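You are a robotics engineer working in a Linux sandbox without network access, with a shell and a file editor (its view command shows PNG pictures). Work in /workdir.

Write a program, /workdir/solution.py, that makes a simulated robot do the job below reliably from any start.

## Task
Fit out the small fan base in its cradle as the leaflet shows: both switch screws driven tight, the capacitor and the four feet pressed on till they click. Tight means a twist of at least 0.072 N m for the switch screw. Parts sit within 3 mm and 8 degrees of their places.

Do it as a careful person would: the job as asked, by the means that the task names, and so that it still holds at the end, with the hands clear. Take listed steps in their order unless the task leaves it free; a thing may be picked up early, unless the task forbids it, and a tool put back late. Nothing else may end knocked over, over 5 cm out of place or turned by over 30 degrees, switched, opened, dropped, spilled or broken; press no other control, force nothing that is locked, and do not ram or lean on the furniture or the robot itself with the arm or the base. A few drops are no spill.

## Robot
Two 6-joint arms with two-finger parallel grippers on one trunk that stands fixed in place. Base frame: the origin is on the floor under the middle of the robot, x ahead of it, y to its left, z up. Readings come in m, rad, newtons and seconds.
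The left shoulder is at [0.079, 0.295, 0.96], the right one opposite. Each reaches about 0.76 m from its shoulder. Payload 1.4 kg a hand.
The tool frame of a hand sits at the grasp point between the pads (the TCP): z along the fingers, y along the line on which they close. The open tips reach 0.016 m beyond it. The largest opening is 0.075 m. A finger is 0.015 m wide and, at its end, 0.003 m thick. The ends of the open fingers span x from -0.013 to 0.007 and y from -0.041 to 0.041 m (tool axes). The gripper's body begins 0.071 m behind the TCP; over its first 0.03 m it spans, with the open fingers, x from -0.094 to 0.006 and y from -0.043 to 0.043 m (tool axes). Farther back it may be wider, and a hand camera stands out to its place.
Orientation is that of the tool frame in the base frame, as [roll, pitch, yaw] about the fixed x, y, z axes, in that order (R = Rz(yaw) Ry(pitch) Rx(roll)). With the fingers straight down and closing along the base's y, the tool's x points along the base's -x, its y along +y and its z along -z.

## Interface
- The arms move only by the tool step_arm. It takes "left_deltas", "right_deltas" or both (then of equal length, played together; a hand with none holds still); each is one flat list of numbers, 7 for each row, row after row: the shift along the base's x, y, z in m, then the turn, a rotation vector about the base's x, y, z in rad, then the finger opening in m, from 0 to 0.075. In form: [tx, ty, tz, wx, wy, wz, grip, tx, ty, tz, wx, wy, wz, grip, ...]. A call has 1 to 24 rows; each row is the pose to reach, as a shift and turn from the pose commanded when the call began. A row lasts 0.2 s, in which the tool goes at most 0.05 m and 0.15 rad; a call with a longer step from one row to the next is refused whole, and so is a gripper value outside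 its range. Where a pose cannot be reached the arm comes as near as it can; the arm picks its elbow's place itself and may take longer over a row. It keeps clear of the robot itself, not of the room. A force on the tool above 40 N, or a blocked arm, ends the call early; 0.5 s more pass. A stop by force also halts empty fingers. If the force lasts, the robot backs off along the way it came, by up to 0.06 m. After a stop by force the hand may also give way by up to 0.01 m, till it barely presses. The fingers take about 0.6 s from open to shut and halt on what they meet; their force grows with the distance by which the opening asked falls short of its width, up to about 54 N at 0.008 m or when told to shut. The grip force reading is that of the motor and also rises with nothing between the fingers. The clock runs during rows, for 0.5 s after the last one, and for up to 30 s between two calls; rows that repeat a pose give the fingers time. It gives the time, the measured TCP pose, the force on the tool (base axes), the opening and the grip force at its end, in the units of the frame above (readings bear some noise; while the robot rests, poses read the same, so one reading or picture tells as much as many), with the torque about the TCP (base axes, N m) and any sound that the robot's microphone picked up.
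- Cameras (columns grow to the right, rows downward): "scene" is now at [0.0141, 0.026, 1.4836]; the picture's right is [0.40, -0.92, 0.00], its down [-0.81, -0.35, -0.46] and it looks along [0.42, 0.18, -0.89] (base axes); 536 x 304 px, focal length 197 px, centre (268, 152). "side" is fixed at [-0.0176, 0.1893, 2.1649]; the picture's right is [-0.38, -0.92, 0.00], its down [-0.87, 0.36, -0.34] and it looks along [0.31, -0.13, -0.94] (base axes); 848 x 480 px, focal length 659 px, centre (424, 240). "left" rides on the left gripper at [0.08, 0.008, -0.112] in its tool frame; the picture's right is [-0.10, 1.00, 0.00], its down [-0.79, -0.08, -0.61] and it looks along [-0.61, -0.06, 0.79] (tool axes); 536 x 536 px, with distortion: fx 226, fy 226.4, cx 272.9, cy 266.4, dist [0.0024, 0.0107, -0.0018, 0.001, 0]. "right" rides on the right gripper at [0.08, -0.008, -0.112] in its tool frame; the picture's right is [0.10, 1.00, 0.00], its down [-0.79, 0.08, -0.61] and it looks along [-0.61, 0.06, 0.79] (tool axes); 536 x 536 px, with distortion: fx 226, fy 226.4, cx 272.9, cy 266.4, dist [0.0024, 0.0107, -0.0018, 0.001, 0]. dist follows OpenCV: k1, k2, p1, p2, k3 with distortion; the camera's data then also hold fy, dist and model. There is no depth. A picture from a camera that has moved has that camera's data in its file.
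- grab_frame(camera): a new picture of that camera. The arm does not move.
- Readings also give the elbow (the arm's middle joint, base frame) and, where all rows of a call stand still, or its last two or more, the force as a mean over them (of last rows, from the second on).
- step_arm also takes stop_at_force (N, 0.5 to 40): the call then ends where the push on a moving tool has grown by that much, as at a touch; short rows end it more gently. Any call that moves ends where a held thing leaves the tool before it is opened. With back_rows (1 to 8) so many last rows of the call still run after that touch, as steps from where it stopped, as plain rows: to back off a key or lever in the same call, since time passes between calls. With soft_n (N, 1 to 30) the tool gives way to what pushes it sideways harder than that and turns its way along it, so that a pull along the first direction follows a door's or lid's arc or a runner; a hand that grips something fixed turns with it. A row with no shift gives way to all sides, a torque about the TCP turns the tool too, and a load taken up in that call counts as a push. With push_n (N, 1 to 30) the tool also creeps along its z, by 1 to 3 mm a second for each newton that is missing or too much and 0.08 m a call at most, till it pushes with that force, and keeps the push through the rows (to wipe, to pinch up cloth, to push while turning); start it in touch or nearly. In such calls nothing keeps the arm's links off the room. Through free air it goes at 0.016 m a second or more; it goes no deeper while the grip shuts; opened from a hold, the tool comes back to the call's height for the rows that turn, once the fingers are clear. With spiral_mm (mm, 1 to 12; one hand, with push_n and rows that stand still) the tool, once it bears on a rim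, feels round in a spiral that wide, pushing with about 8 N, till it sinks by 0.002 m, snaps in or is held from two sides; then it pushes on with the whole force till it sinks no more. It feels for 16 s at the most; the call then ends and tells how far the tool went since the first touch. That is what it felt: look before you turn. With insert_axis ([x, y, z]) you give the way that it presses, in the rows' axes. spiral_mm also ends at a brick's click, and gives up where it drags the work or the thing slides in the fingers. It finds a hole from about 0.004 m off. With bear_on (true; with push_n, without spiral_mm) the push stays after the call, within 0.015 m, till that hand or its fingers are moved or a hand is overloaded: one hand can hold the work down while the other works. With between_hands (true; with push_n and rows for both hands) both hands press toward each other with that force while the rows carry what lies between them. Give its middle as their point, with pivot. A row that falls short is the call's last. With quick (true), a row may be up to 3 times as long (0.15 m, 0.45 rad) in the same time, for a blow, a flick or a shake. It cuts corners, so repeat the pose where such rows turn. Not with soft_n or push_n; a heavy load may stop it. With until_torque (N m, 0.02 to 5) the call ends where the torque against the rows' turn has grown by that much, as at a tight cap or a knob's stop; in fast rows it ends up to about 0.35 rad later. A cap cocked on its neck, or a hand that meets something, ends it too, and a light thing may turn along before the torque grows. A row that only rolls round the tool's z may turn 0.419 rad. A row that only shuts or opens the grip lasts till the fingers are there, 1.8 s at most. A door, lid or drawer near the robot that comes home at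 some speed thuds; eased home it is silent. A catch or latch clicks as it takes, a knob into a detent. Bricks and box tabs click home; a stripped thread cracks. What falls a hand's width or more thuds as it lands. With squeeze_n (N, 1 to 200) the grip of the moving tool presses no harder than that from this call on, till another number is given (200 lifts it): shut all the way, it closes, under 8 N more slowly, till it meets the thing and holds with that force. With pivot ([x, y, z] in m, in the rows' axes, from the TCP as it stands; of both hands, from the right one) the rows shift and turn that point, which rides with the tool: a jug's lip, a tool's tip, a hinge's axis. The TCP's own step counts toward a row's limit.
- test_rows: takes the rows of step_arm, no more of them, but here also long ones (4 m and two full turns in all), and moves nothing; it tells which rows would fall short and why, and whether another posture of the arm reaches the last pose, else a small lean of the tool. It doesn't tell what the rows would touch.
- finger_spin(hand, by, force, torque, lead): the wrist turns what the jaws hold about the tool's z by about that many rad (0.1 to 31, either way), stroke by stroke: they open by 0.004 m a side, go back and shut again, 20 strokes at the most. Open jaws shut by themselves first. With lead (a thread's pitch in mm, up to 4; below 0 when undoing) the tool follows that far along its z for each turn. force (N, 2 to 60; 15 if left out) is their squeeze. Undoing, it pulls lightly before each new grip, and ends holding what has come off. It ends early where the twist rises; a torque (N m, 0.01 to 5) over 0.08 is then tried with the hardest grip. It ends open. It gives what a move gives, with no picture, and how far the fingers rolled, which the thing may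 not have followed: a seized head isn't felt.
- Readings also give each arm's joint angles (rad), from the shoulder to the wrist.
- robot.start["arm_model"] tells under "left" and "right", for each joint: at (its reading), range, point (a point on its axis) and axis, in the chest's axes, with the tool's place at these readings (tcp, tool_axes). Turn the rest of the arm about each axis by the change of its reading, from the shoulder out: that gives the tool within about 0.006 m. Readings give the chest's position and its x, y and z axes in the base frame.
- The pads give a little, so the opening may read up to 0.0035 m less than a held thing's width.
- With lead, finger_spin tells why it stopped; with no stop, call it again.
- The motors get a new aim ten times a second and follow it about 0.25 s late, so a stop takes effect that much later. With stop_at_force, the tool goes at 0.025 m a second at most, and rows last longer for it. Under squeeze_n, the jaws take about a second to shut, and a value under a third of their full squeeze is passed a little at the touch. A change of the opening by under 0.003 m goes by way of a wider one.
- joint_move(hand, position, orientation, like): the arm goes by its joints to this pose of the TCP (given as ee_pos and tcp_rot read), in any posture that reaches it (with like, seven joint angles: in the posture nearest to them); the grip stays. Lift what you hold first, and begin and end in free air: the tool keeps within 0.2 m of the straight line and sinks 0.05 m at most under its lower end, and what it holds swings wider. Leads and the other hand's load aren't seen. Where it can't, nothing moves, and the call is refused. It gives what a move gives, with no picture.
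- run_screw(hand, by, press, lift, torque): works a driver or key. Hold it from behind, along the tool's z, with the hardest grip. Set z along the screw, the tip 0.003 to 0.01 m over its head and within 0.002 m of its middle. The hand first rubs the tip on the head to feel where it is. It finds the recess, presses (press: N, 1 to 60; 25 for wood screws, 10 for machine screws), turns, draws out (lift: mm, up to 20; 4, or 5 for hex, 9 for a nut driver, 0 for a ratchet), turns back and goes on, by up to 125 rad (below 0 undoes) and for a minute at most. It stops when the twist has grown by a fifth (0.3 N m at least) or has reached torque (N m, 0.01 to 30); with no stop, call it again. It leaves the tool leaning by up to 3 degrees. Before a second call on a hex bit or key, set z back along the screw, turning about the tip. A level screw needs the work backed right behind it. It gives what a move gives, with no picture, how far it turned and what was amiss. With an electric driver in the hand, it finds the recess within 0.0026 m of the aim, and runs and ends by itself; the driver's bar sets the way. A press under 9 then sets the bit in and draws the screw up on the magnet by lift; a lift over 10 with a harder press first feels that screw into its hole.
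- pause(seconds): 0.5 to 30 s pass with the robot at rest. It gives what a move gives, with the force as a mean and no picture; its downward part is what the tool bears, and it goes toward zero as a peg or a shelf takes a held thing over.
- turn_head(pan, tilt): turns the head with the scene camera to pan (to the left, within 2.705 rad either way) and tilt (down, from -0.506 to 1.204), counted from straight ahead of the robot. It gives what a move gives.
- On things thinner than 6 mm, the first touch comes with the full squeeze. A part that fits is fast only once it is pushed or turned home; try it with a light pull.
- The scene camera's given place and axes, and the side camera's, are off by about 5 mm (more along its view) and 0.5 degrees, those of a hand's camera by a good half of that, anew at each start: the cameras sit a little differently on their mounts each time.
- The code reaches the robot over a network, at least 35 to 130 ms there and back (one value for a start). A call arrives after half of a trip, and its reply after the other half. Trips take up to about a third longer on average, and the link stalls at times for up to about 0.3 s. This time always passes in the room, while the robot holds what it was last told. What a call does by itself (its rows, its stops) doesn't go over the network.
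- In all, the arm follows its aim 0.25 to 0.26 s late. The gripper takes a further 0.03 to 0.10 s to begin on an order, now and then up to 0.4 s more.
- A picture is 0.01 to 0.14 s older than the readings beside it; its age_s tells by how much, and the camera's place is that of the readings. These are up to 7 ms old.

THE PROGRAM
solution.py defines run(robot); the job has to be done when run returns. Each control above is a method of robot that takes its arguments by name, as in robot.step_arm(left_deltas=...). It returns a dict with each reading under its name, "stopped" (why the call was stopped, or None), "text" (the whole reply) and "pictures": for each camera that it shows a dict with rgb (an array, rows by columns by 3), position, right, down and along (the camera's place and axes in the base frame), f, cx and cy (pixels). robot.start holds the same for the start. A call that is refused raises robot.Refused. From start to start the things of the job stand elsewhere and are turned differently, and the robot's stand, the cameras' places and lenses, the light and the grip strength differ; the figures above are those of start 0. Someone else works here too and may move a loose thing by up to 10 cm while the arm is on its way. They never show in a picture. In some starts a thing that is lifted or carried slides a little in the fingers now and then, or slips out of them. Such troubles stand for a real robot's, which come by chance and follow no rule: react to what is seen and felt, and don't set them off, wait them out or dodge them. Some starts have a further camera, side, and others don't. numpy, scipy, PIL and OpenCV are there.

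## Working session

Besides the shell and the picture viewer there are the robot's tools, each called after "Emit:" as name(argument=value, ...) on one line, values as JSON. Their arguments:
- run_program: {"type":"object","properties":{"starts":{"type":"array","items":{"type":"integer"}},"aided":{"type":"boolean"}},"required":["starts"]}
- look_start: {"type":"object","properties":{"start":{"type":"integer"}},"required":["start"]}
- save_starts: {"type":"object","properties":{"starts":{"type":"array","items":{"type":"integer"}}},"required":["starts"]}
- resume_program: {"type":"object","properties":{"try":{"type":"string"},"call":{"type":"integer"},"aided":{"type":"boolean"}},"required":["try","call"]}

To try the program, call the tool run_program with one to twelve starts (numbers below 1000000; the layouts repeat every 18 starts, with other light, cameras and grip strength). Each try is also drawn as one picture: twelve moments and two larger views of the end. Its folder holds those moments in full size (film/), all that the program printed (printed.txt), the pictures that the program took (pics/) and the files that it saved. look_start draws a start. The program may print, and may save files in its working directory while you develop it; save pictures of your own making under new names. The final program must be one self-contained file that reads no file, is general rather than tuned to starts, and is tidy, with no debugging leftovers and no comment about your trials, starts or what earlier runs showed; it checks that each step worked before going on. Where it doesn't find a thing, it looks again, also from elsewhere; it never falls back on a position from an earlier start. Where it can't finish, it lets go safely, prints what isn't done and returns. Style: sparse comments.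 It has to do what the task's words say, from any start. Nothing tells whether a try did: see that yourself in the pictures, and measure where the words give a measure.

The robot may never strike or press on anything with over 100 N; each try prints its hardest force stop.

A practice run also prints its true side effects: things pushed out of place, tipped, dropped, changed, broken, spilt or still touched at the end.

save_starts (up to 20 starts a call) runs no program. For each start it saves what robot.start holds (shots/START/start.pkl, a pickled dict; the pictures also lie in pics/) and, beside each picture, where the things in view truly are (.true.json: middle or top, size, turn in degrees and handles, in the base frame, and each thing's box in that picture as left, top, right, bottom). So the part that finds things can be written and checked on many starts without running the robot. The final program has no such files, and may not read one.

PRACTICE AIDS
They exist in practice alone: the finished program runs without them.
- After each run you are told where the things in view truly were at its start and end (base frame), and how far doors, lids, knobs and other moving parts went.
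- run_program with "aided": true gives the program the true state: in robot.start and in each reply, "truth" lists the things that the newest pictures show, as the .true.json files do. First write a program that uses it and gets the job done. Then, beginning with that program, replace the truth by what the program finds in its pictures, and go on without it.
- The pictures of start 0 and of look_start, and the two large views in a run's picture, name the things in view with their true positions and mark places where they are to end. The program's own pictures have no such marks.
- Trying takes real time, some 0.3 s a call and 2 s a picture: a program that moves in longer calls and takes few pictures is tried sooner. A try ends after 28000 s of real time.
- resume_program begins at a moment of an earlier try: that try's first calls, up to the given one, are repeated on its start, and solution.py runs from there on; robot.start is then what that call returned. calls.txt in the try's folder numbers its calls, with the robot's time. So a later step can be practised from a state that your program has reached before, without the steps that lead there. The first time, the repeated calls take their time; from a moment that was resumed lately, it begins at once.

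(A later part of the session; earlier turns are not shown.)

```bash
cd /workdir; cat src/find.py
```

```text
# ---------------------------------------------------------------- finding the parts

COMPASS = np.array([[math.cos(a), math.sin(a)] for a in np.arange(16) * math.pi / 8])
FAMILY = {GREY: (GREY, BENCH), RED: (RED,), YELLOW: (YELLOW,), BLUE: (BLUE,), GREEN: (GREEN, MAT), WOOD: (WOOD,)}
BENCH_TOP = np.array([(x, y, 0) for x in np.arange(-0.18, 0.14, 0.008) for y in np.arange(-0.32, 0.32, 0.008)])
USUALLY_AT = {'plate': (0, 0.3, 0), 'driver': (0.1, -0.3, 0)}


def paint(view, mask, shape, T, value=1):
    M = inv(view.T) @ T
    for corners in shape.corners:
        X = apply(M, corners)
        if (X[:, 2] > 0.005).sum() > 2:
            uv = view.pixels(X[X[:, 2] > 0.005])
            cv2.fillConvexPoly(mask, cv2.convexHull(np.round(uv * 8).astype(np.int32)), value, shift=3)
    return mask


def grown(mask, by):
    return cv2.dilate(mask.astype(np.uint8), cv2.getStructuringElement(cv2.MORPH_ELLIPSE, (2 * by + 1,) * 2)) > 0


def sort_colours(bench, view):
    """Gives the view a colour name for each pixel, its shade against the bench, and a mask of what stands out."""
    top = apply(bench.base, BENCH_TOP)
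    top = top[view.inside(view.project(top)) & (apply(inv(view.T), top)[:, 2] > 0.02)]
    L = np.log(view.img + 6)
    hue = np.stack([L[..., 0] - L[..., 1], L[..., 2] - L[..., 1]], -1)
    arm, (x, y) = view.arm, np.round(view.project(top[~view.hidden(top)])).astype(int).T
    bare = hue[y, x][(L[y, x, 1] > 3.8) & (np.linalg.norm(hue[y, x] - arm.tint, axis=1) < arm.tint_doubt)]
    if len(bare) > 60:
        arm.tint, arm.tint_doubt = np.median(bare, 0), 0.1
    tint = arm.tint
    view.colour = np.array([cdist(row - tint, HUES, 'sqeuclidean').argmin(1) for row in hue], np.uint8)
    light, plain = L[::4, ::4, 1], (view.colour[::4, ::4] == BENCH) & (L[::4, ::4, 1] > 3.6)
    weight = plain
    for _ in range(2):
        share = cv2.GaussianBlur(weight.astype(np.float32), (0, 0), 7)
        level = (cv2.GaussianBlur(light * weight, (0, 0), 7) + 5e-3) / (share + 1e-3)
        weight = plain & (abs(light - level) < 0.2)
    view.shade = (L[..., 1] - cv2.resize(level, L.shape[1::-1])).astype(np.float16)
    view.odd = (view.colour != BENCH) | (view.shade < -0.6) | (view.shade > 0.22)


class Blob:
    def __init__(self, view, pixels, unsure):
        reach = pixels @ COMPASS.T
        ends = pixels[reach.argmax(0)]
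        self.reach, self.middle = reach.max(0) + 0.4, pixels.mean(0)
        self.sure = ~unsure[ends[:, 1], ends[:, 0]]
        self.shade = float(np.median(view.shade[pixels[:, 1], pixels[:, 0]]))


def blobs(view, colour, hidden):
    mask = view.odd & np.isin(view.colour, FAMILY[colour]) & ~hidden
    others = view.odd & ~mask & ~hidden & (cv2.erode(view.odd.astype(np.uint8), np.ones((5, 5))) > 0)
    strong = np.isin(view.colour, (RED, YELLOW, BLUE, TEAL, GREEN, WOOD)) & others
    strong = cv2.morphologyEx(strong.astype(np.uint8), cv2.MORPH_OPEN, np.ones((4, 4)))
    if colour == GREY:
        mask &= ~grown(strong & (view.colour != WOOD), 2)
    unsure = grown(hidden, 2) | (grown(strong, 3) if colour == GREY else False) | (grown(others, 2) if colour == WOOD else False)
    unsure[:3], unsure[-3:], unsure[:, :3], unsure[:, -3:] = True, True, True, True
    solid = cv2.morphologyEx(mask.astype(np.uint8), cv2.MORPH_CLOSE, np.ones((3, 3)))
    if colour != GREY:
        solid = cv2.morphologyEx(solid, cv2.MORPH_OPEN, np.ones((3, 3)))
    count, names, stats, _ = cv2.connectedComponentsWithStats(solid)
    for k in np.nonzero(stats[1:, 4] > 14)[0] + 1:
        x, y, w, h = stats[k, :4]
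        yield Blob(view, np.argwhere(names[y:y + h, x:x + w] == k)[:, ::-1] + (x, y), unsure)


def guesses(view, blob, kind, floor):
    """Ways the part could lie to cover the blob, as (misfit, rest, pose), the best first."""
    out = []
    if blob.sure.sum() < 9:
        return out
    for index, rest in enumerate(kind.rests):
        upright = abs(rest[2, 2]) > 0.99
        yaws = np.arange(0, 2 * math.pi / (len(kind.turns) if upright else 1) - 1e-6, math.pi / 12)
        turned_ = np.array([flat(0, 0, floor, a) @ rest for a in yaws])
        pts = kind.blob @ turned_[:, :3, :3].transpose(0, 2, 1) + turned_[:, None, :3, 3]
        level = (pts[0, :, 2].max() + pts[0, :, 2].min()) / 2
        middle, weight = np.tile(blob.middle, (len(yaws), 1)), blob.sure + 0.02
        solver = np.linalg.pinv(COMPASS * weight[:, None]) * weight
        for turn in range(3):
            at = view.on_level(middle, level) * (1, 1, 0)
            uv = view.project((pts + at[:, None]).reshape(-1, 3)).reshape(len(yaws), -1, 2)
            reach = (uv @ COMPASS.T).max(1)
            step = (blob.reach - reach) @ solver.T
            left = blob.reach - reach - step @ COMPASS.T
            left -= np.clip(np.average(left, 1, weight), -0.5, 0.5 if kind.colour == GREY else 1.2)[:, None]
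            size = (reach[:, :8] + reach[:, 8:]).mean(1)
            misfit = np.sqrt(np.mean(np.where(blob.sure, left, np.maximum(left, 0)) ** 2, 1) * 16 / blob.sure.sum()) / (size + 10)
            middle = middle + step
            if misfit.min() > 0.2:
                break
        at = view.on_level(middle, level) * (1, 1, 0)
        dips = np.nonzero((misfit <= np.roll(misfit, 1)) & (misfit <= np.roll(misfit, -1)) & (misfit < 0.085))[0]
        out += [(misfit[k], index, shifted(turned_[k], at[k])) for k in dips]
    return sorted(out, key=lambda g: g[0] + 0.012 * (g[1] > 0))


def lying(kind, T, slack=0.004, spin=0.2, sink=0.0):
    """The stiffness of a pose on the bench, for fit_edges."""
    R = np.kron(np.eye(2), T[:3, :3])
    height, lean = kind.give
    stiff = R.T @ np.diag(1 / np.square([slack, slack, max(height * MM, sink), lean, lean, spin])) @ R
    stiff[5, 5] += 1e6 * kind.round
    return stiff


@functools.lru_cache(None)
def screw_facets():
    """Small patches of the screw's surface: their places, and their normals scaled by their areas."""
    line, ring = np.array([(0, 0), *SCREW_PROFILE, (16, 0)]) * (MM, MM / 2), np.c_[disc(2, n=40), np.zeros(40)]
    pts, normals = [], []
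    for a, b in zip(line, line[1:]):
        n = math.ceil(math.dist(a, b) / 0.0005)
        for z, r in a + np.outer(np.arange(n) + 0.5, b - a) / n:
            pts.append(ring * r + EZ * z)
            normals.append((ring * (b - a)[0] - EZ * (b - a)[1]) / n * r * math.pi / 20)
    return np.vstack(pts), np.vstack(normals)


class Glint:
    """A screw mirrors its ground, except on the faces that mirror the room: these show as a greyer patch round the place."""

    def __init__(self, view, at, within):
        self.view, self.scale = view, view.f[0] / max(0.05, apply(inv(view.T), at)[2])
        self.size = 2 * int((within + 0.011) * self.scale) + 1
        self.corner = np.round(view.project(at)[0]) - self.size // 2
        uv = np.indices((self.size,) * 2)[::-1].transpose(1, 2, 0) + self.corner
        L, ground = np.log(view.colours(uv) + 6), HUES[TEAL if at[2] > TABLE + 0.035 else BENCH]
        hue, way = L[..., ::2] - L[..., 1:2] - view.arm.tint - ground, HUES[GREY] - ground
        grey = hue @ way / (way @ way)
        grey -= np.median(grey[abs(grey) < 0.6]) if (abs(grey) < 0.6).any() else 0
        width = int(0.013 * self.scale) | 1
        large = cv2.morphologyEx((grey > 0.45).astype(np.uint8), cv2.MORPH_OPEN, cv2.getStructuringElement(cv2.MORPH_ELLIPSE, (width, width)))
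        hands = paint(view, np.zeros(view.rgb.shape[:2], np.uint8), *view.hiders[0][:2])
        unknown = grown(large, 1) | grown(cv2.remap(hands, *np.float32(uv.transpose(2, 0, 1)), cv2.INTER_NEAREST), 2) | (abs(hue @ unit(way[::-1] * (1, -1))) > 0.3)
        uv = uv.reshape(-1, 2)
        unknown |= (view.hidden(view.on_level(uv, at[2])) | ~view.inside(uv)).reshape(grey.shape)
        self.known = np.float32(~unknown)
        self.field = np.float32(np.clip(grey / 0.65, 0, 1) - 0.45) * self.known

    def template(self, T):
        eye, (pts, normals) = apply(inv(T), self.view.T[:3, 3]), screw_facets()
        ray = unit(KINDS['screw'].middle - eye)
        facing = -normals @ ray
        ok = facing > 0
        ok[ok] = ~SCREW.blocks(pts[ok], eye, -0.0003)
        rise = (ray + 2 * normals * (facing / np.sum(normals ** 2, 1))[:, None]) @ T[2, :3]
        shine = np.maximum(np.clip(0.5 + 2 * rise, 0, 1), 0.6 * (pts[:, 2] < 0.0118))
        uv, half = self.view.project(apply(T, np.vstack([KINDS['screw'].middle, pts[ok]]))), int(0.011 * self.scale)
        picture = np.histogram2d(*(uv[1:] - uv[0]).T[::-1], [np.arange(-half - 0.5, half + 1)] * 2, weights=(shine * facing)[ok])[0]
        return cv2.GaussianBlur(np.float32(picture * self.scale ** 2), (0, 0), 0.7), uv[0] - self.corner

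    def match(self, T, doubt):
        """Slide the screw over the patch; doubt: how far it may be from T along x, y and z. The share tells how well it is filled."""
        template, centre = self.template(T)
        at = apply(T, KINDS['screw'].middle)
        J = (self.view.project(at + np.eye(3) * MM) - self.view.project(at)).T / MM * doubt
        moves = (np.indices(self.field.shape)[::-1].transpose(1, 2, 0) - centre) @ np.linalg.pinv(J).T
        match = cv2.filter2D(self.field, -1, template, borderType=cv2.BORDER_CONSTANT) / (0.001 * self.scale) ** 2
        score = match - 0.6 * np.sum(moves ** 2, 2)
        best = np.unravel_index(score.argmax(), score.shape)
        weight = np.exp((score - score[best]) / 0.7)
        area = cv2.filter2D(self.known, -1, template, borderType=cv2.BORDER_CONSTANT)[best] / (0.001 * self.scale) ** 2
        return Fit(shifted(T, np.average(moves, (0, 1), weight[..., None] * np.ones(3)) * doubt), None, 0.2 + 2 * match[best] / (area + 3), area, score[best])


def screw_ways(views, at):
    """The ways a screw near the point may lie, as (score, rest, pose), by the closest pictures together; the best first."""
    views = [v for v in views if v.inside(v.project(at))[0] and apply(inv(v.T), at)[2] > 0.05 and not v.hidden(at[None])[0]] or views
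    first, *others = [Glint(view, at, 0.012) for view in sorted(views, key=lambda v: math.dist(v.T[:3, 3], at))[:4]]
    floor, ways = TABLE + FLOOR * MM * (at[2] > TABLE + 0.035), []
    for rest, yaw in [(0, 0), (2, 0)] + [(1, k * math.pi / 12) for k in range(24)]:
        fit = first.match(flat(at[0], at[1], floor, yaw) @ KINDS['screw'].rests[rest], (0.004, 0.004, 0.0003))
        ways.append((fit.score + sum(glint.match(fit.T, 0.002).score for glint in others) - (0, 1.5, 7)[rest], rest, fit.T))
    return sorted(ways, key=lambda way: -way[0])


def lead(ways, T):
    """By how much the ways in which the screw points as at T are ahead of the others."""
    alike = np.array([way[2][:3, 2] @ T[:3, 2] > 0.8 for way in ways])
    scores = np.array([way[0] for way in ways])
    return scores[alike].max(initial=-99) - scores[~alike].max()


class Sighting(Thing):
    def __init__(self, name, rest, fit, score, view):
        super().__init__(name, fit.T, rest)
        self.share, self.score, self.view, self.middle = fit.share, score, view, self.at
        self.weight = 1 / np.linalg.norm(self.middle - view.T[:3, 3]) ** 2

    def matches(self, other, within):
        return self.name == other.name and (self.rest == other.rest or self.name == 'screw') and math.dist(self.middle, other.middle) < within


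def sightings(view, names, hidden, where, floor=TABLE):
    """The parts of these names that the picture may show at places which pass the test where."""
    out = []
    for colour in {KINDS[name].colour for name in names}:
        for blob in blobs(view, colour, hidden):
            if view.rays(blob.middle)[0, 2] > -0.15 or not where(view.on_level(blob.middle, floor + 0.012)[0]):
                continue
            options = [(misfit + 0.012 * (rest > 0), name, rest, T) for name in names
                       if KINDS[name].colour == colour and KINDS[name].off_shade(blob.shade) < 0.35
                       for misfit, rest, T in guesses(view, blob, KINDS[name], floor)[:3]]
            options.sort(key=lambda o: o[0])
            for misfit, name, rest, T in options[:4]:
                if misfit < options[0][0] + 0.03:
                    kind = KINDS[name]
                    reaches = (8, 6, 4, 3, 2, 1.5) if kind.shape.ball[3] > 0.04 else (3, 2, 1.5, 1.5)
                    fit = fit_edges(kind.shape, T, [view], lying(kind, T), reaches)
                    score = fit.share - 7 * misfit - kind.off_shade(blob.shade) - 0.015 * (~blob.sure).sum()
                    out.append(Sighting(name, rest, fit, score, view))
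                    out[-1].dbg = (fit.share, misfit, blob.shade, blob.sure.sum())
    return out


def plate_sightings(view, base, hidden):
    """The plate is too large to show as a whole blob: its outline is slid over the picture as seen from above."""
    kind, step, size = KINDS['plate'], 0.004, (140, 270)
    pts = apply(base, np.indices((*size, 1)).reshape(3, -1).T * step + (-0.3, -0.54, 0.013))
    X = apply(inv(view.T), pts)
    uv = view.pixels(X)
    ok = view.inside(uv) & (X[:, 2] > 0.02) & (np.linalg.norm(X, axis=1) < 0.6)
    x, y = np.round(uv[ok]).astype(int).T
    field = np.zeros(len(pts), np.float32)
    field[ok] = np.where((view.colour[y, x] == GREY) & (view.shade[y, x] < -0.1), 1, -1) * ~hidden[y, x]
    if (field > 0).sum() < 800:
        return []
    cells, best = (np.indices((69, 69, 1)).reshape(3, -1).T - (34, 34, 0)) * step, (1.15, None)
    for yaw in np.radians(np.arange(0, 180, 6)):
        d = kind.shape.depth(cells @ rot(EZ * yaw) + EZ * 0.001)
        inner, ring = d < 0, (d > 0.002) & (d < 0.014)
        match = cv2.filter2D(field.reshape(size), -1, (inner / inner.sum() - ring / ring.sum()).reshape(69, 69), borderType=cv2.BORDER_CONSTANT)
        if match.max() > best[0]:
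            best = match.max(), flat(*(pts[match.argmax()] - EZ * 0.003), yaw_of(base) + yaw)
    if best[1] is None:
        return []
    fit = fit_edges(kind.shape, best[1], [view], lying(kind, best[1]), (8, 6, 5, 4, 3, 2, 1.5, 1.5))
    return [Sighting('plate', 0, fit, fit.share * best[0] / 1.7, view)]


def agree(seen, wanted, tipped):
    """Sort sightings into things, the best attested first. wanted: how many there are of each name; tipped: the odds of a block on its side."""
    wanted, found = dict(wanted), []
    seen = [s for s in seen if s.score > 0.2]
    while True:
        best = (0.0, None)
        for seed in seen:
            if wanted.get(seed.name, 0) > 0:
                near, votes = 0.006 + 0.1 * KINDS[seed.name].shape.ball[3], {}
                for s in seen:
                    if s.matches(seed, near):
                        votes[s.view] = max(votes.get(s.view, 0), (s.score - 0.2) ** 2 * s.weight * (1 if not s.rest else 0.75 if s.kind.round else tipped))
                merit = sum(votes.values()) + votes[seed.view] * seed.score
                best = (merit, seed) if merit > best[0] else best
        merit, seed = best
        if seed is None:
            return found
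        seed.merit = merit
        found.append(seed)
        wanted[seed.name] -= 1
        back, shape = inv(seed.T), KINDS[seed.name].shape
        seen = [s for s in seen if shape.depth(apply(back, [s.at]))[0] > 0.006 or {s.name, seed.name} == {'driver', 'tool block'}]


class Clutter:
    """The space taken by whatever else stands on the bench, carved out of the pictures."""
    STEP, LOW, CELLS = 0.005, np.array([-0.32, -0.56, 0.003]), (104, 200, 20)

    def __init__(self, base, views, things):
        self.back = inv(base)
        cells = (*self.CELLS[:2], 10)
        pts = apply(base, np.indices(cells).reshape(3, -1).T * self.STEP + self.LOW)
        empty, filled, low = np.zeros(len(pts), bool), np.zeros(len(pts), int), np.arange(len(pts))
        for view, known in views:
            X = apply(inv(view.T), pts[low])
            uv = view.pixels(X)
            ok = view.inside(uv) & (X[:, 2] > 0.02) & (np.linalg.norm(X, axis=1) < 0.5)
            x, y = np.round(uv[ok]).astype(int).T
            odd = cv2.morphologyEx((view.odd & (view.colour != MAT)).astype(np.uint8), cv2.MORPH_OPEN, np.ones((3, 3))) > 0
            empty[low[ok]] |= ~grown(odd | known, 2)[y, x]
            filled[low[ok]] += (odd & ~known)[y, x]
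            low = low[~empty[low]]
        solid = ndimage.binary_opening(((filled > 1) & ~empty).reshape(cells), np.ones((2, 2, 1)))
        floor = pts[::cells[2]]
        taken = solid.any(2)
        for plate in (t for t in things if t.name == 'plate'):
            taken |= (plate.shape.depth(apply(inv(plate.T), floor) * (1, 1, 0)) < 0.01).reshape(taken.shape)
        self.floor = ndimage.distance_transform_edt(~taken).astype(np.float32) * self.STEP
        # among the parts of the job, what is left over is shadow or lies flat
        own = ConvexHull(np.vstack([apply(base, CRADLE.hull)] + [apply(t.T, t.shape.hull) for t in things])[:, :2]).equations
        solid[((floor[:, :2] @ own[:, :2].T + own[:, 2]).max(1) < 0.02).reshape(taken.shape)] = False
        solid = np.pad(solid, ((0, 0), (0, 0), (0, self.CELLS[2] - cells[2])))
        solid[0, 0, 0] = True
        self.field = ndimage.distance_transform_edt(~solid).astype(np.float32) * self.STEP - 0.002

    def distance(self, pts):
        cell = (apply(self.back, pts) - self.LOW) / self.STEP
        return ndimage.map_coordinates(self.field, cell.T, order=1, mode='nearest') + np.maximum(cell[:, 2] - self.CELLS[2], 0) * self.STEP

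    def bare(self, pts):
        """How far round the points the bench top is bare."""
        return ndimage.map_coordinates(self.floor, ((apply(self.back, pts) - self.LOW) / self.STEP).T[:2], order=1, mode='nearest')


def screened(bench, view, wide=False, but=()):
    """The pixels in which the robot, the fixtures or the known things may stand."""
    if not hasattr(view, 'odd'):
        sort_colours(bench, view)
    hands, rest, leaflet = np.zeros((3,) + view.odd.shape, np.uint8)
    paint(view, hands, hand_shape(round(view.gap / MM)), view.tool)
    paint(view, hands, hand_shape(round(view.beside[1] / MM)), view.beside[0])
    for shape, T in bench.solids():
        if shape not in but:
            paint(view, leaflet if shape is LEAFLET else rest, shape, T)
    leaflet = grown(leaflet, 2) & ~np.isin(view.colour, (YELLOW, WOOD, BENCH))
    return grown(hands, 4) | leaflet | (grown(rest, 3) if wide else grown(rest & view.odd, 1))


def floor_sightings(bench, view, name):
    """What has fallen into the base stands out against its teal floor."""
    inner, blank = copy.copy(view), np.zeros((2,) + view.odd.shape, np.uint8)
    inner.odd, inner.shade = view.colour != TEAL, np.full(view.odd.shape, KINDS[name].shade)
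    inner.colour = np.select([~inner.odd, (view.colour == MAT) & (KINDS[name].colour == GREY)], [BENCH, GREY], view.colour.astype(int))
    hidden = screened(bench, inner, but=(BASE, CRADLE)) | grown(paint(view, blank[0], HOLES, bench.base), 1)
    hidden |= paint(view, blank[1], INSIDE, bench.base) == 0
    return sightings(inner, [name], hidden, lambda p: beyond_wall(apply(inv(bench.base), p)) < 0, TABLE + FLOOR * MM)


def study(bench, view, names):
    def on_bench(p):
        x, y, _ = apply(inv(bench.base), p)
        return -0.35 < x < 0.3 and -0.55 < y < 0.45 and np.linalg.norm(p - view.T[:3, 3]) < 0.55

    bench.dress(view)
    view.hiders += [(BASE, bench.base, 0), (CRADLE, bench.base, 0)]
    hidden, small = screened(bench, view), [name for name in names if name != 'plate']
    seen = sightings(view, small, hidden, on_bench)
    seen += plate_sightings(view, bench.base, hidden) if 'plate' in names else []
    seen += floor_sightings(bench, view, small[0]) if bench.things and small else []
    vars(view).pop('img', None)
    return seen


def glance(bench, target, distance, **how):
    """A picture of the point by the nearer free hand."""
    for arm in sorted(bench.arms, key=lambda a: np.linalg.norm(target - a.root)):
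        if arm.load is None:
            bench.park(bench.other(arm))
            view = bench.look_at(arm, target, distance, **how)
            if view is not None:
                return view
    return None


def search(bench, wanted, views, near=None):
    """Find the wanted things: in the pictures at hand, by a closer look at what is in doubt, and by looking round."""
    seen = [s for view in views for s in study(bench, view, list(wanted))]
    spots = [(-0.16, y, 0) for y in (0, -0.25, 0.25)] + [(0.115, y, 0) for y in (0.05, -0.05, 0.15, -0.15, -0.3)] + [(0, 0.3, 0), (0, -0.3, 0)]
    spots, checked, tipped = list(apply(bench.base, spots)), [], 0.6 if bench.things else 0.15
    if near is not None:
        spots = [np.r_[near[:2] + 0.09 * d, TABLE] for d in [np.zeros(2), *COMPASS[2::4]]] + spots
    for _ in range(28):
        found = [s for s in agree(seen, wanted, tipped) if s.merit > 0.15]
        missing = [name for name in wanted if sum(s.name == name for s in found) < wanted[name] and 'block' not in name]
        if not bench.things and any(s.name == 'driver' and s.merit > 1 for s in found):
            bench.sighted, bench.ceiling = [(s.shape, s.T) for s in found], TABLE + 0.045
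        looks = [sum(math.dist(s.at, p) < 0.02 for p in checked) for s in found]
        odd = [s.rest > 0 and s.name != 'screw' for s in found]
        doubtful = [(s, n) for s, n, o in zip(found, looks, odd) if n < (s.merit < 12 and o) + (s.merit < 5 or o) and 'block' not in s.name]
        say('search', [(s.name, s.rest, round(float(s.merit), 1)) for s in found if s.merit < 9 or s.rest], 'missing', missing)
        if doubtful:
            s, n = doubtful[0]
            checked.append(s.at)
            view = glance(bench, s.at, 0.13 + 1.6 * s.shape.ball[3], show=s.skin, spin=1.1 if n else None)
        elif missing and spots:
            k = min(range(len(spots)), key=lambda k: np.linalg.norm(spots[k] - apply(bench.base, USUALLY_AT[missing[0]]))) \
                if missing[0] in USUALLY_AT and near is None else 0
            spot = spots.pop(k)
            spot = spot + EZ * (FLOOR * MM * (beyond_wall(apply(inv(bench.base), spot)) < 0) + 0.005)
            view = glance(bench, spot, 0.32 if 'plate' in missing else 0.22, show=spot + np.c_[COMPASS * 0.02, np.zeros(16)])
        else:
            break
        if view is not None:
            views.append(view)
            new = study(bench, view, list(wanted))
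            if doubtful and not view.hidden(s.at[None])[0] and not any(o.matches(s, 0.008 + 0.1 * s.shape.ball[3]) and o.score > 0.3 for o in new):
                for o in seen:
                    o.weight *= 0.01 if o.matches(s, 0.015) else 1
            seen += new
    found = agree(seen, wanted, tipped)
    for screw in (s for s in found if s.name == 'screw' and s.merit > 0.15):
        for spin in (1.2, -1.2, None):
            ways = screw_ways(views, screw.at)
            _, screw.rest, screw.T = ways[0]
            say('screw ways', screw.rest, 'score %.0f lead %.1f' % (ways[0][0], lead(ways, screw.T)), screw.T[:3, 2], tru('screw', screw.at))
            view = glance(bench, screw.at, 0.14, show=screw.skin, spin=spin, slant=0.6) if spin and lead(ways, screw.T) < 6 else None
            views += [view] * (view is not None)
    return found


def recover(bench, thing, near, views=()):
    """Find a thing again that is not where it was."""
    thing.T = None
    found = search(bench, {thing.name: 1}, list(views), near)
    if not found or found[0].merit < 0.15:
        raise Missing('the %s is not to be found' % thing.name)
    thing.T, thing.rest = found[0].T, found[0].rest


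def survey(bench):
    """Calibrate both arms on the base, and find every part."""
    views = []
    for arm in bench.arms:
        arm.anchor()
        bench.park(arm)
    bench.find_base()
    for arm in bench.arms:
        own = []
        for spin, tilt, grip in ((0, 0.2, OPEN), (1.3, 0.2, 0.05), (-1.3, 0.2, 0.03), (0, 0.7, OPEN)):
            arm.grip = grip
            own.append(bench.look_at(arm, apply(bench.base, (0, 0, 0.06)), 0.24, spin=spin, tilt=tilt))
        arm.grip = 0.02
        spots = [(-0.16, 0.22, 0.24), (-0.17, 0, 0.24), (0.12, 0.06, 0.24), (0.02, 0.28, 0.32), (0.12, -0.12, 0.24)] if arm.side > 0 else \
            [(-0.17, -0.12, 0.24), (-0.14, -0.32, 0.24), (0.11, -0.3, 0.28), (0.1, -0.14, 0.24)]
        own += [bench.look_at(arm, apply(bench.base, (x, y, 0)), distance) for x, y, distance in spots]
        own = [view for view in own if view is not None]
        arm.measure_mount(own)
        for view in own:
            vars(view).pop('img', None)
        views += own
        bench.park(arm)
    for _ in range(3):
        bench.rig.improve()
    bench.learning = False
    for s in search(bench, {name: NUMBER.get(name, 1) for name in KINDS}, views):
        bench.things.append(Thing(s.name, s.T, s.rest))
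    bench.clutter = Clutter(bench.base, [(view, screened(bench, view, True)) for view in views], bench.things)
    bench.sighted, bench.ceiling, bench.front = [], TABLE, min(apply(inv(bench.base), t.at)[0] for t in bench.things)
```

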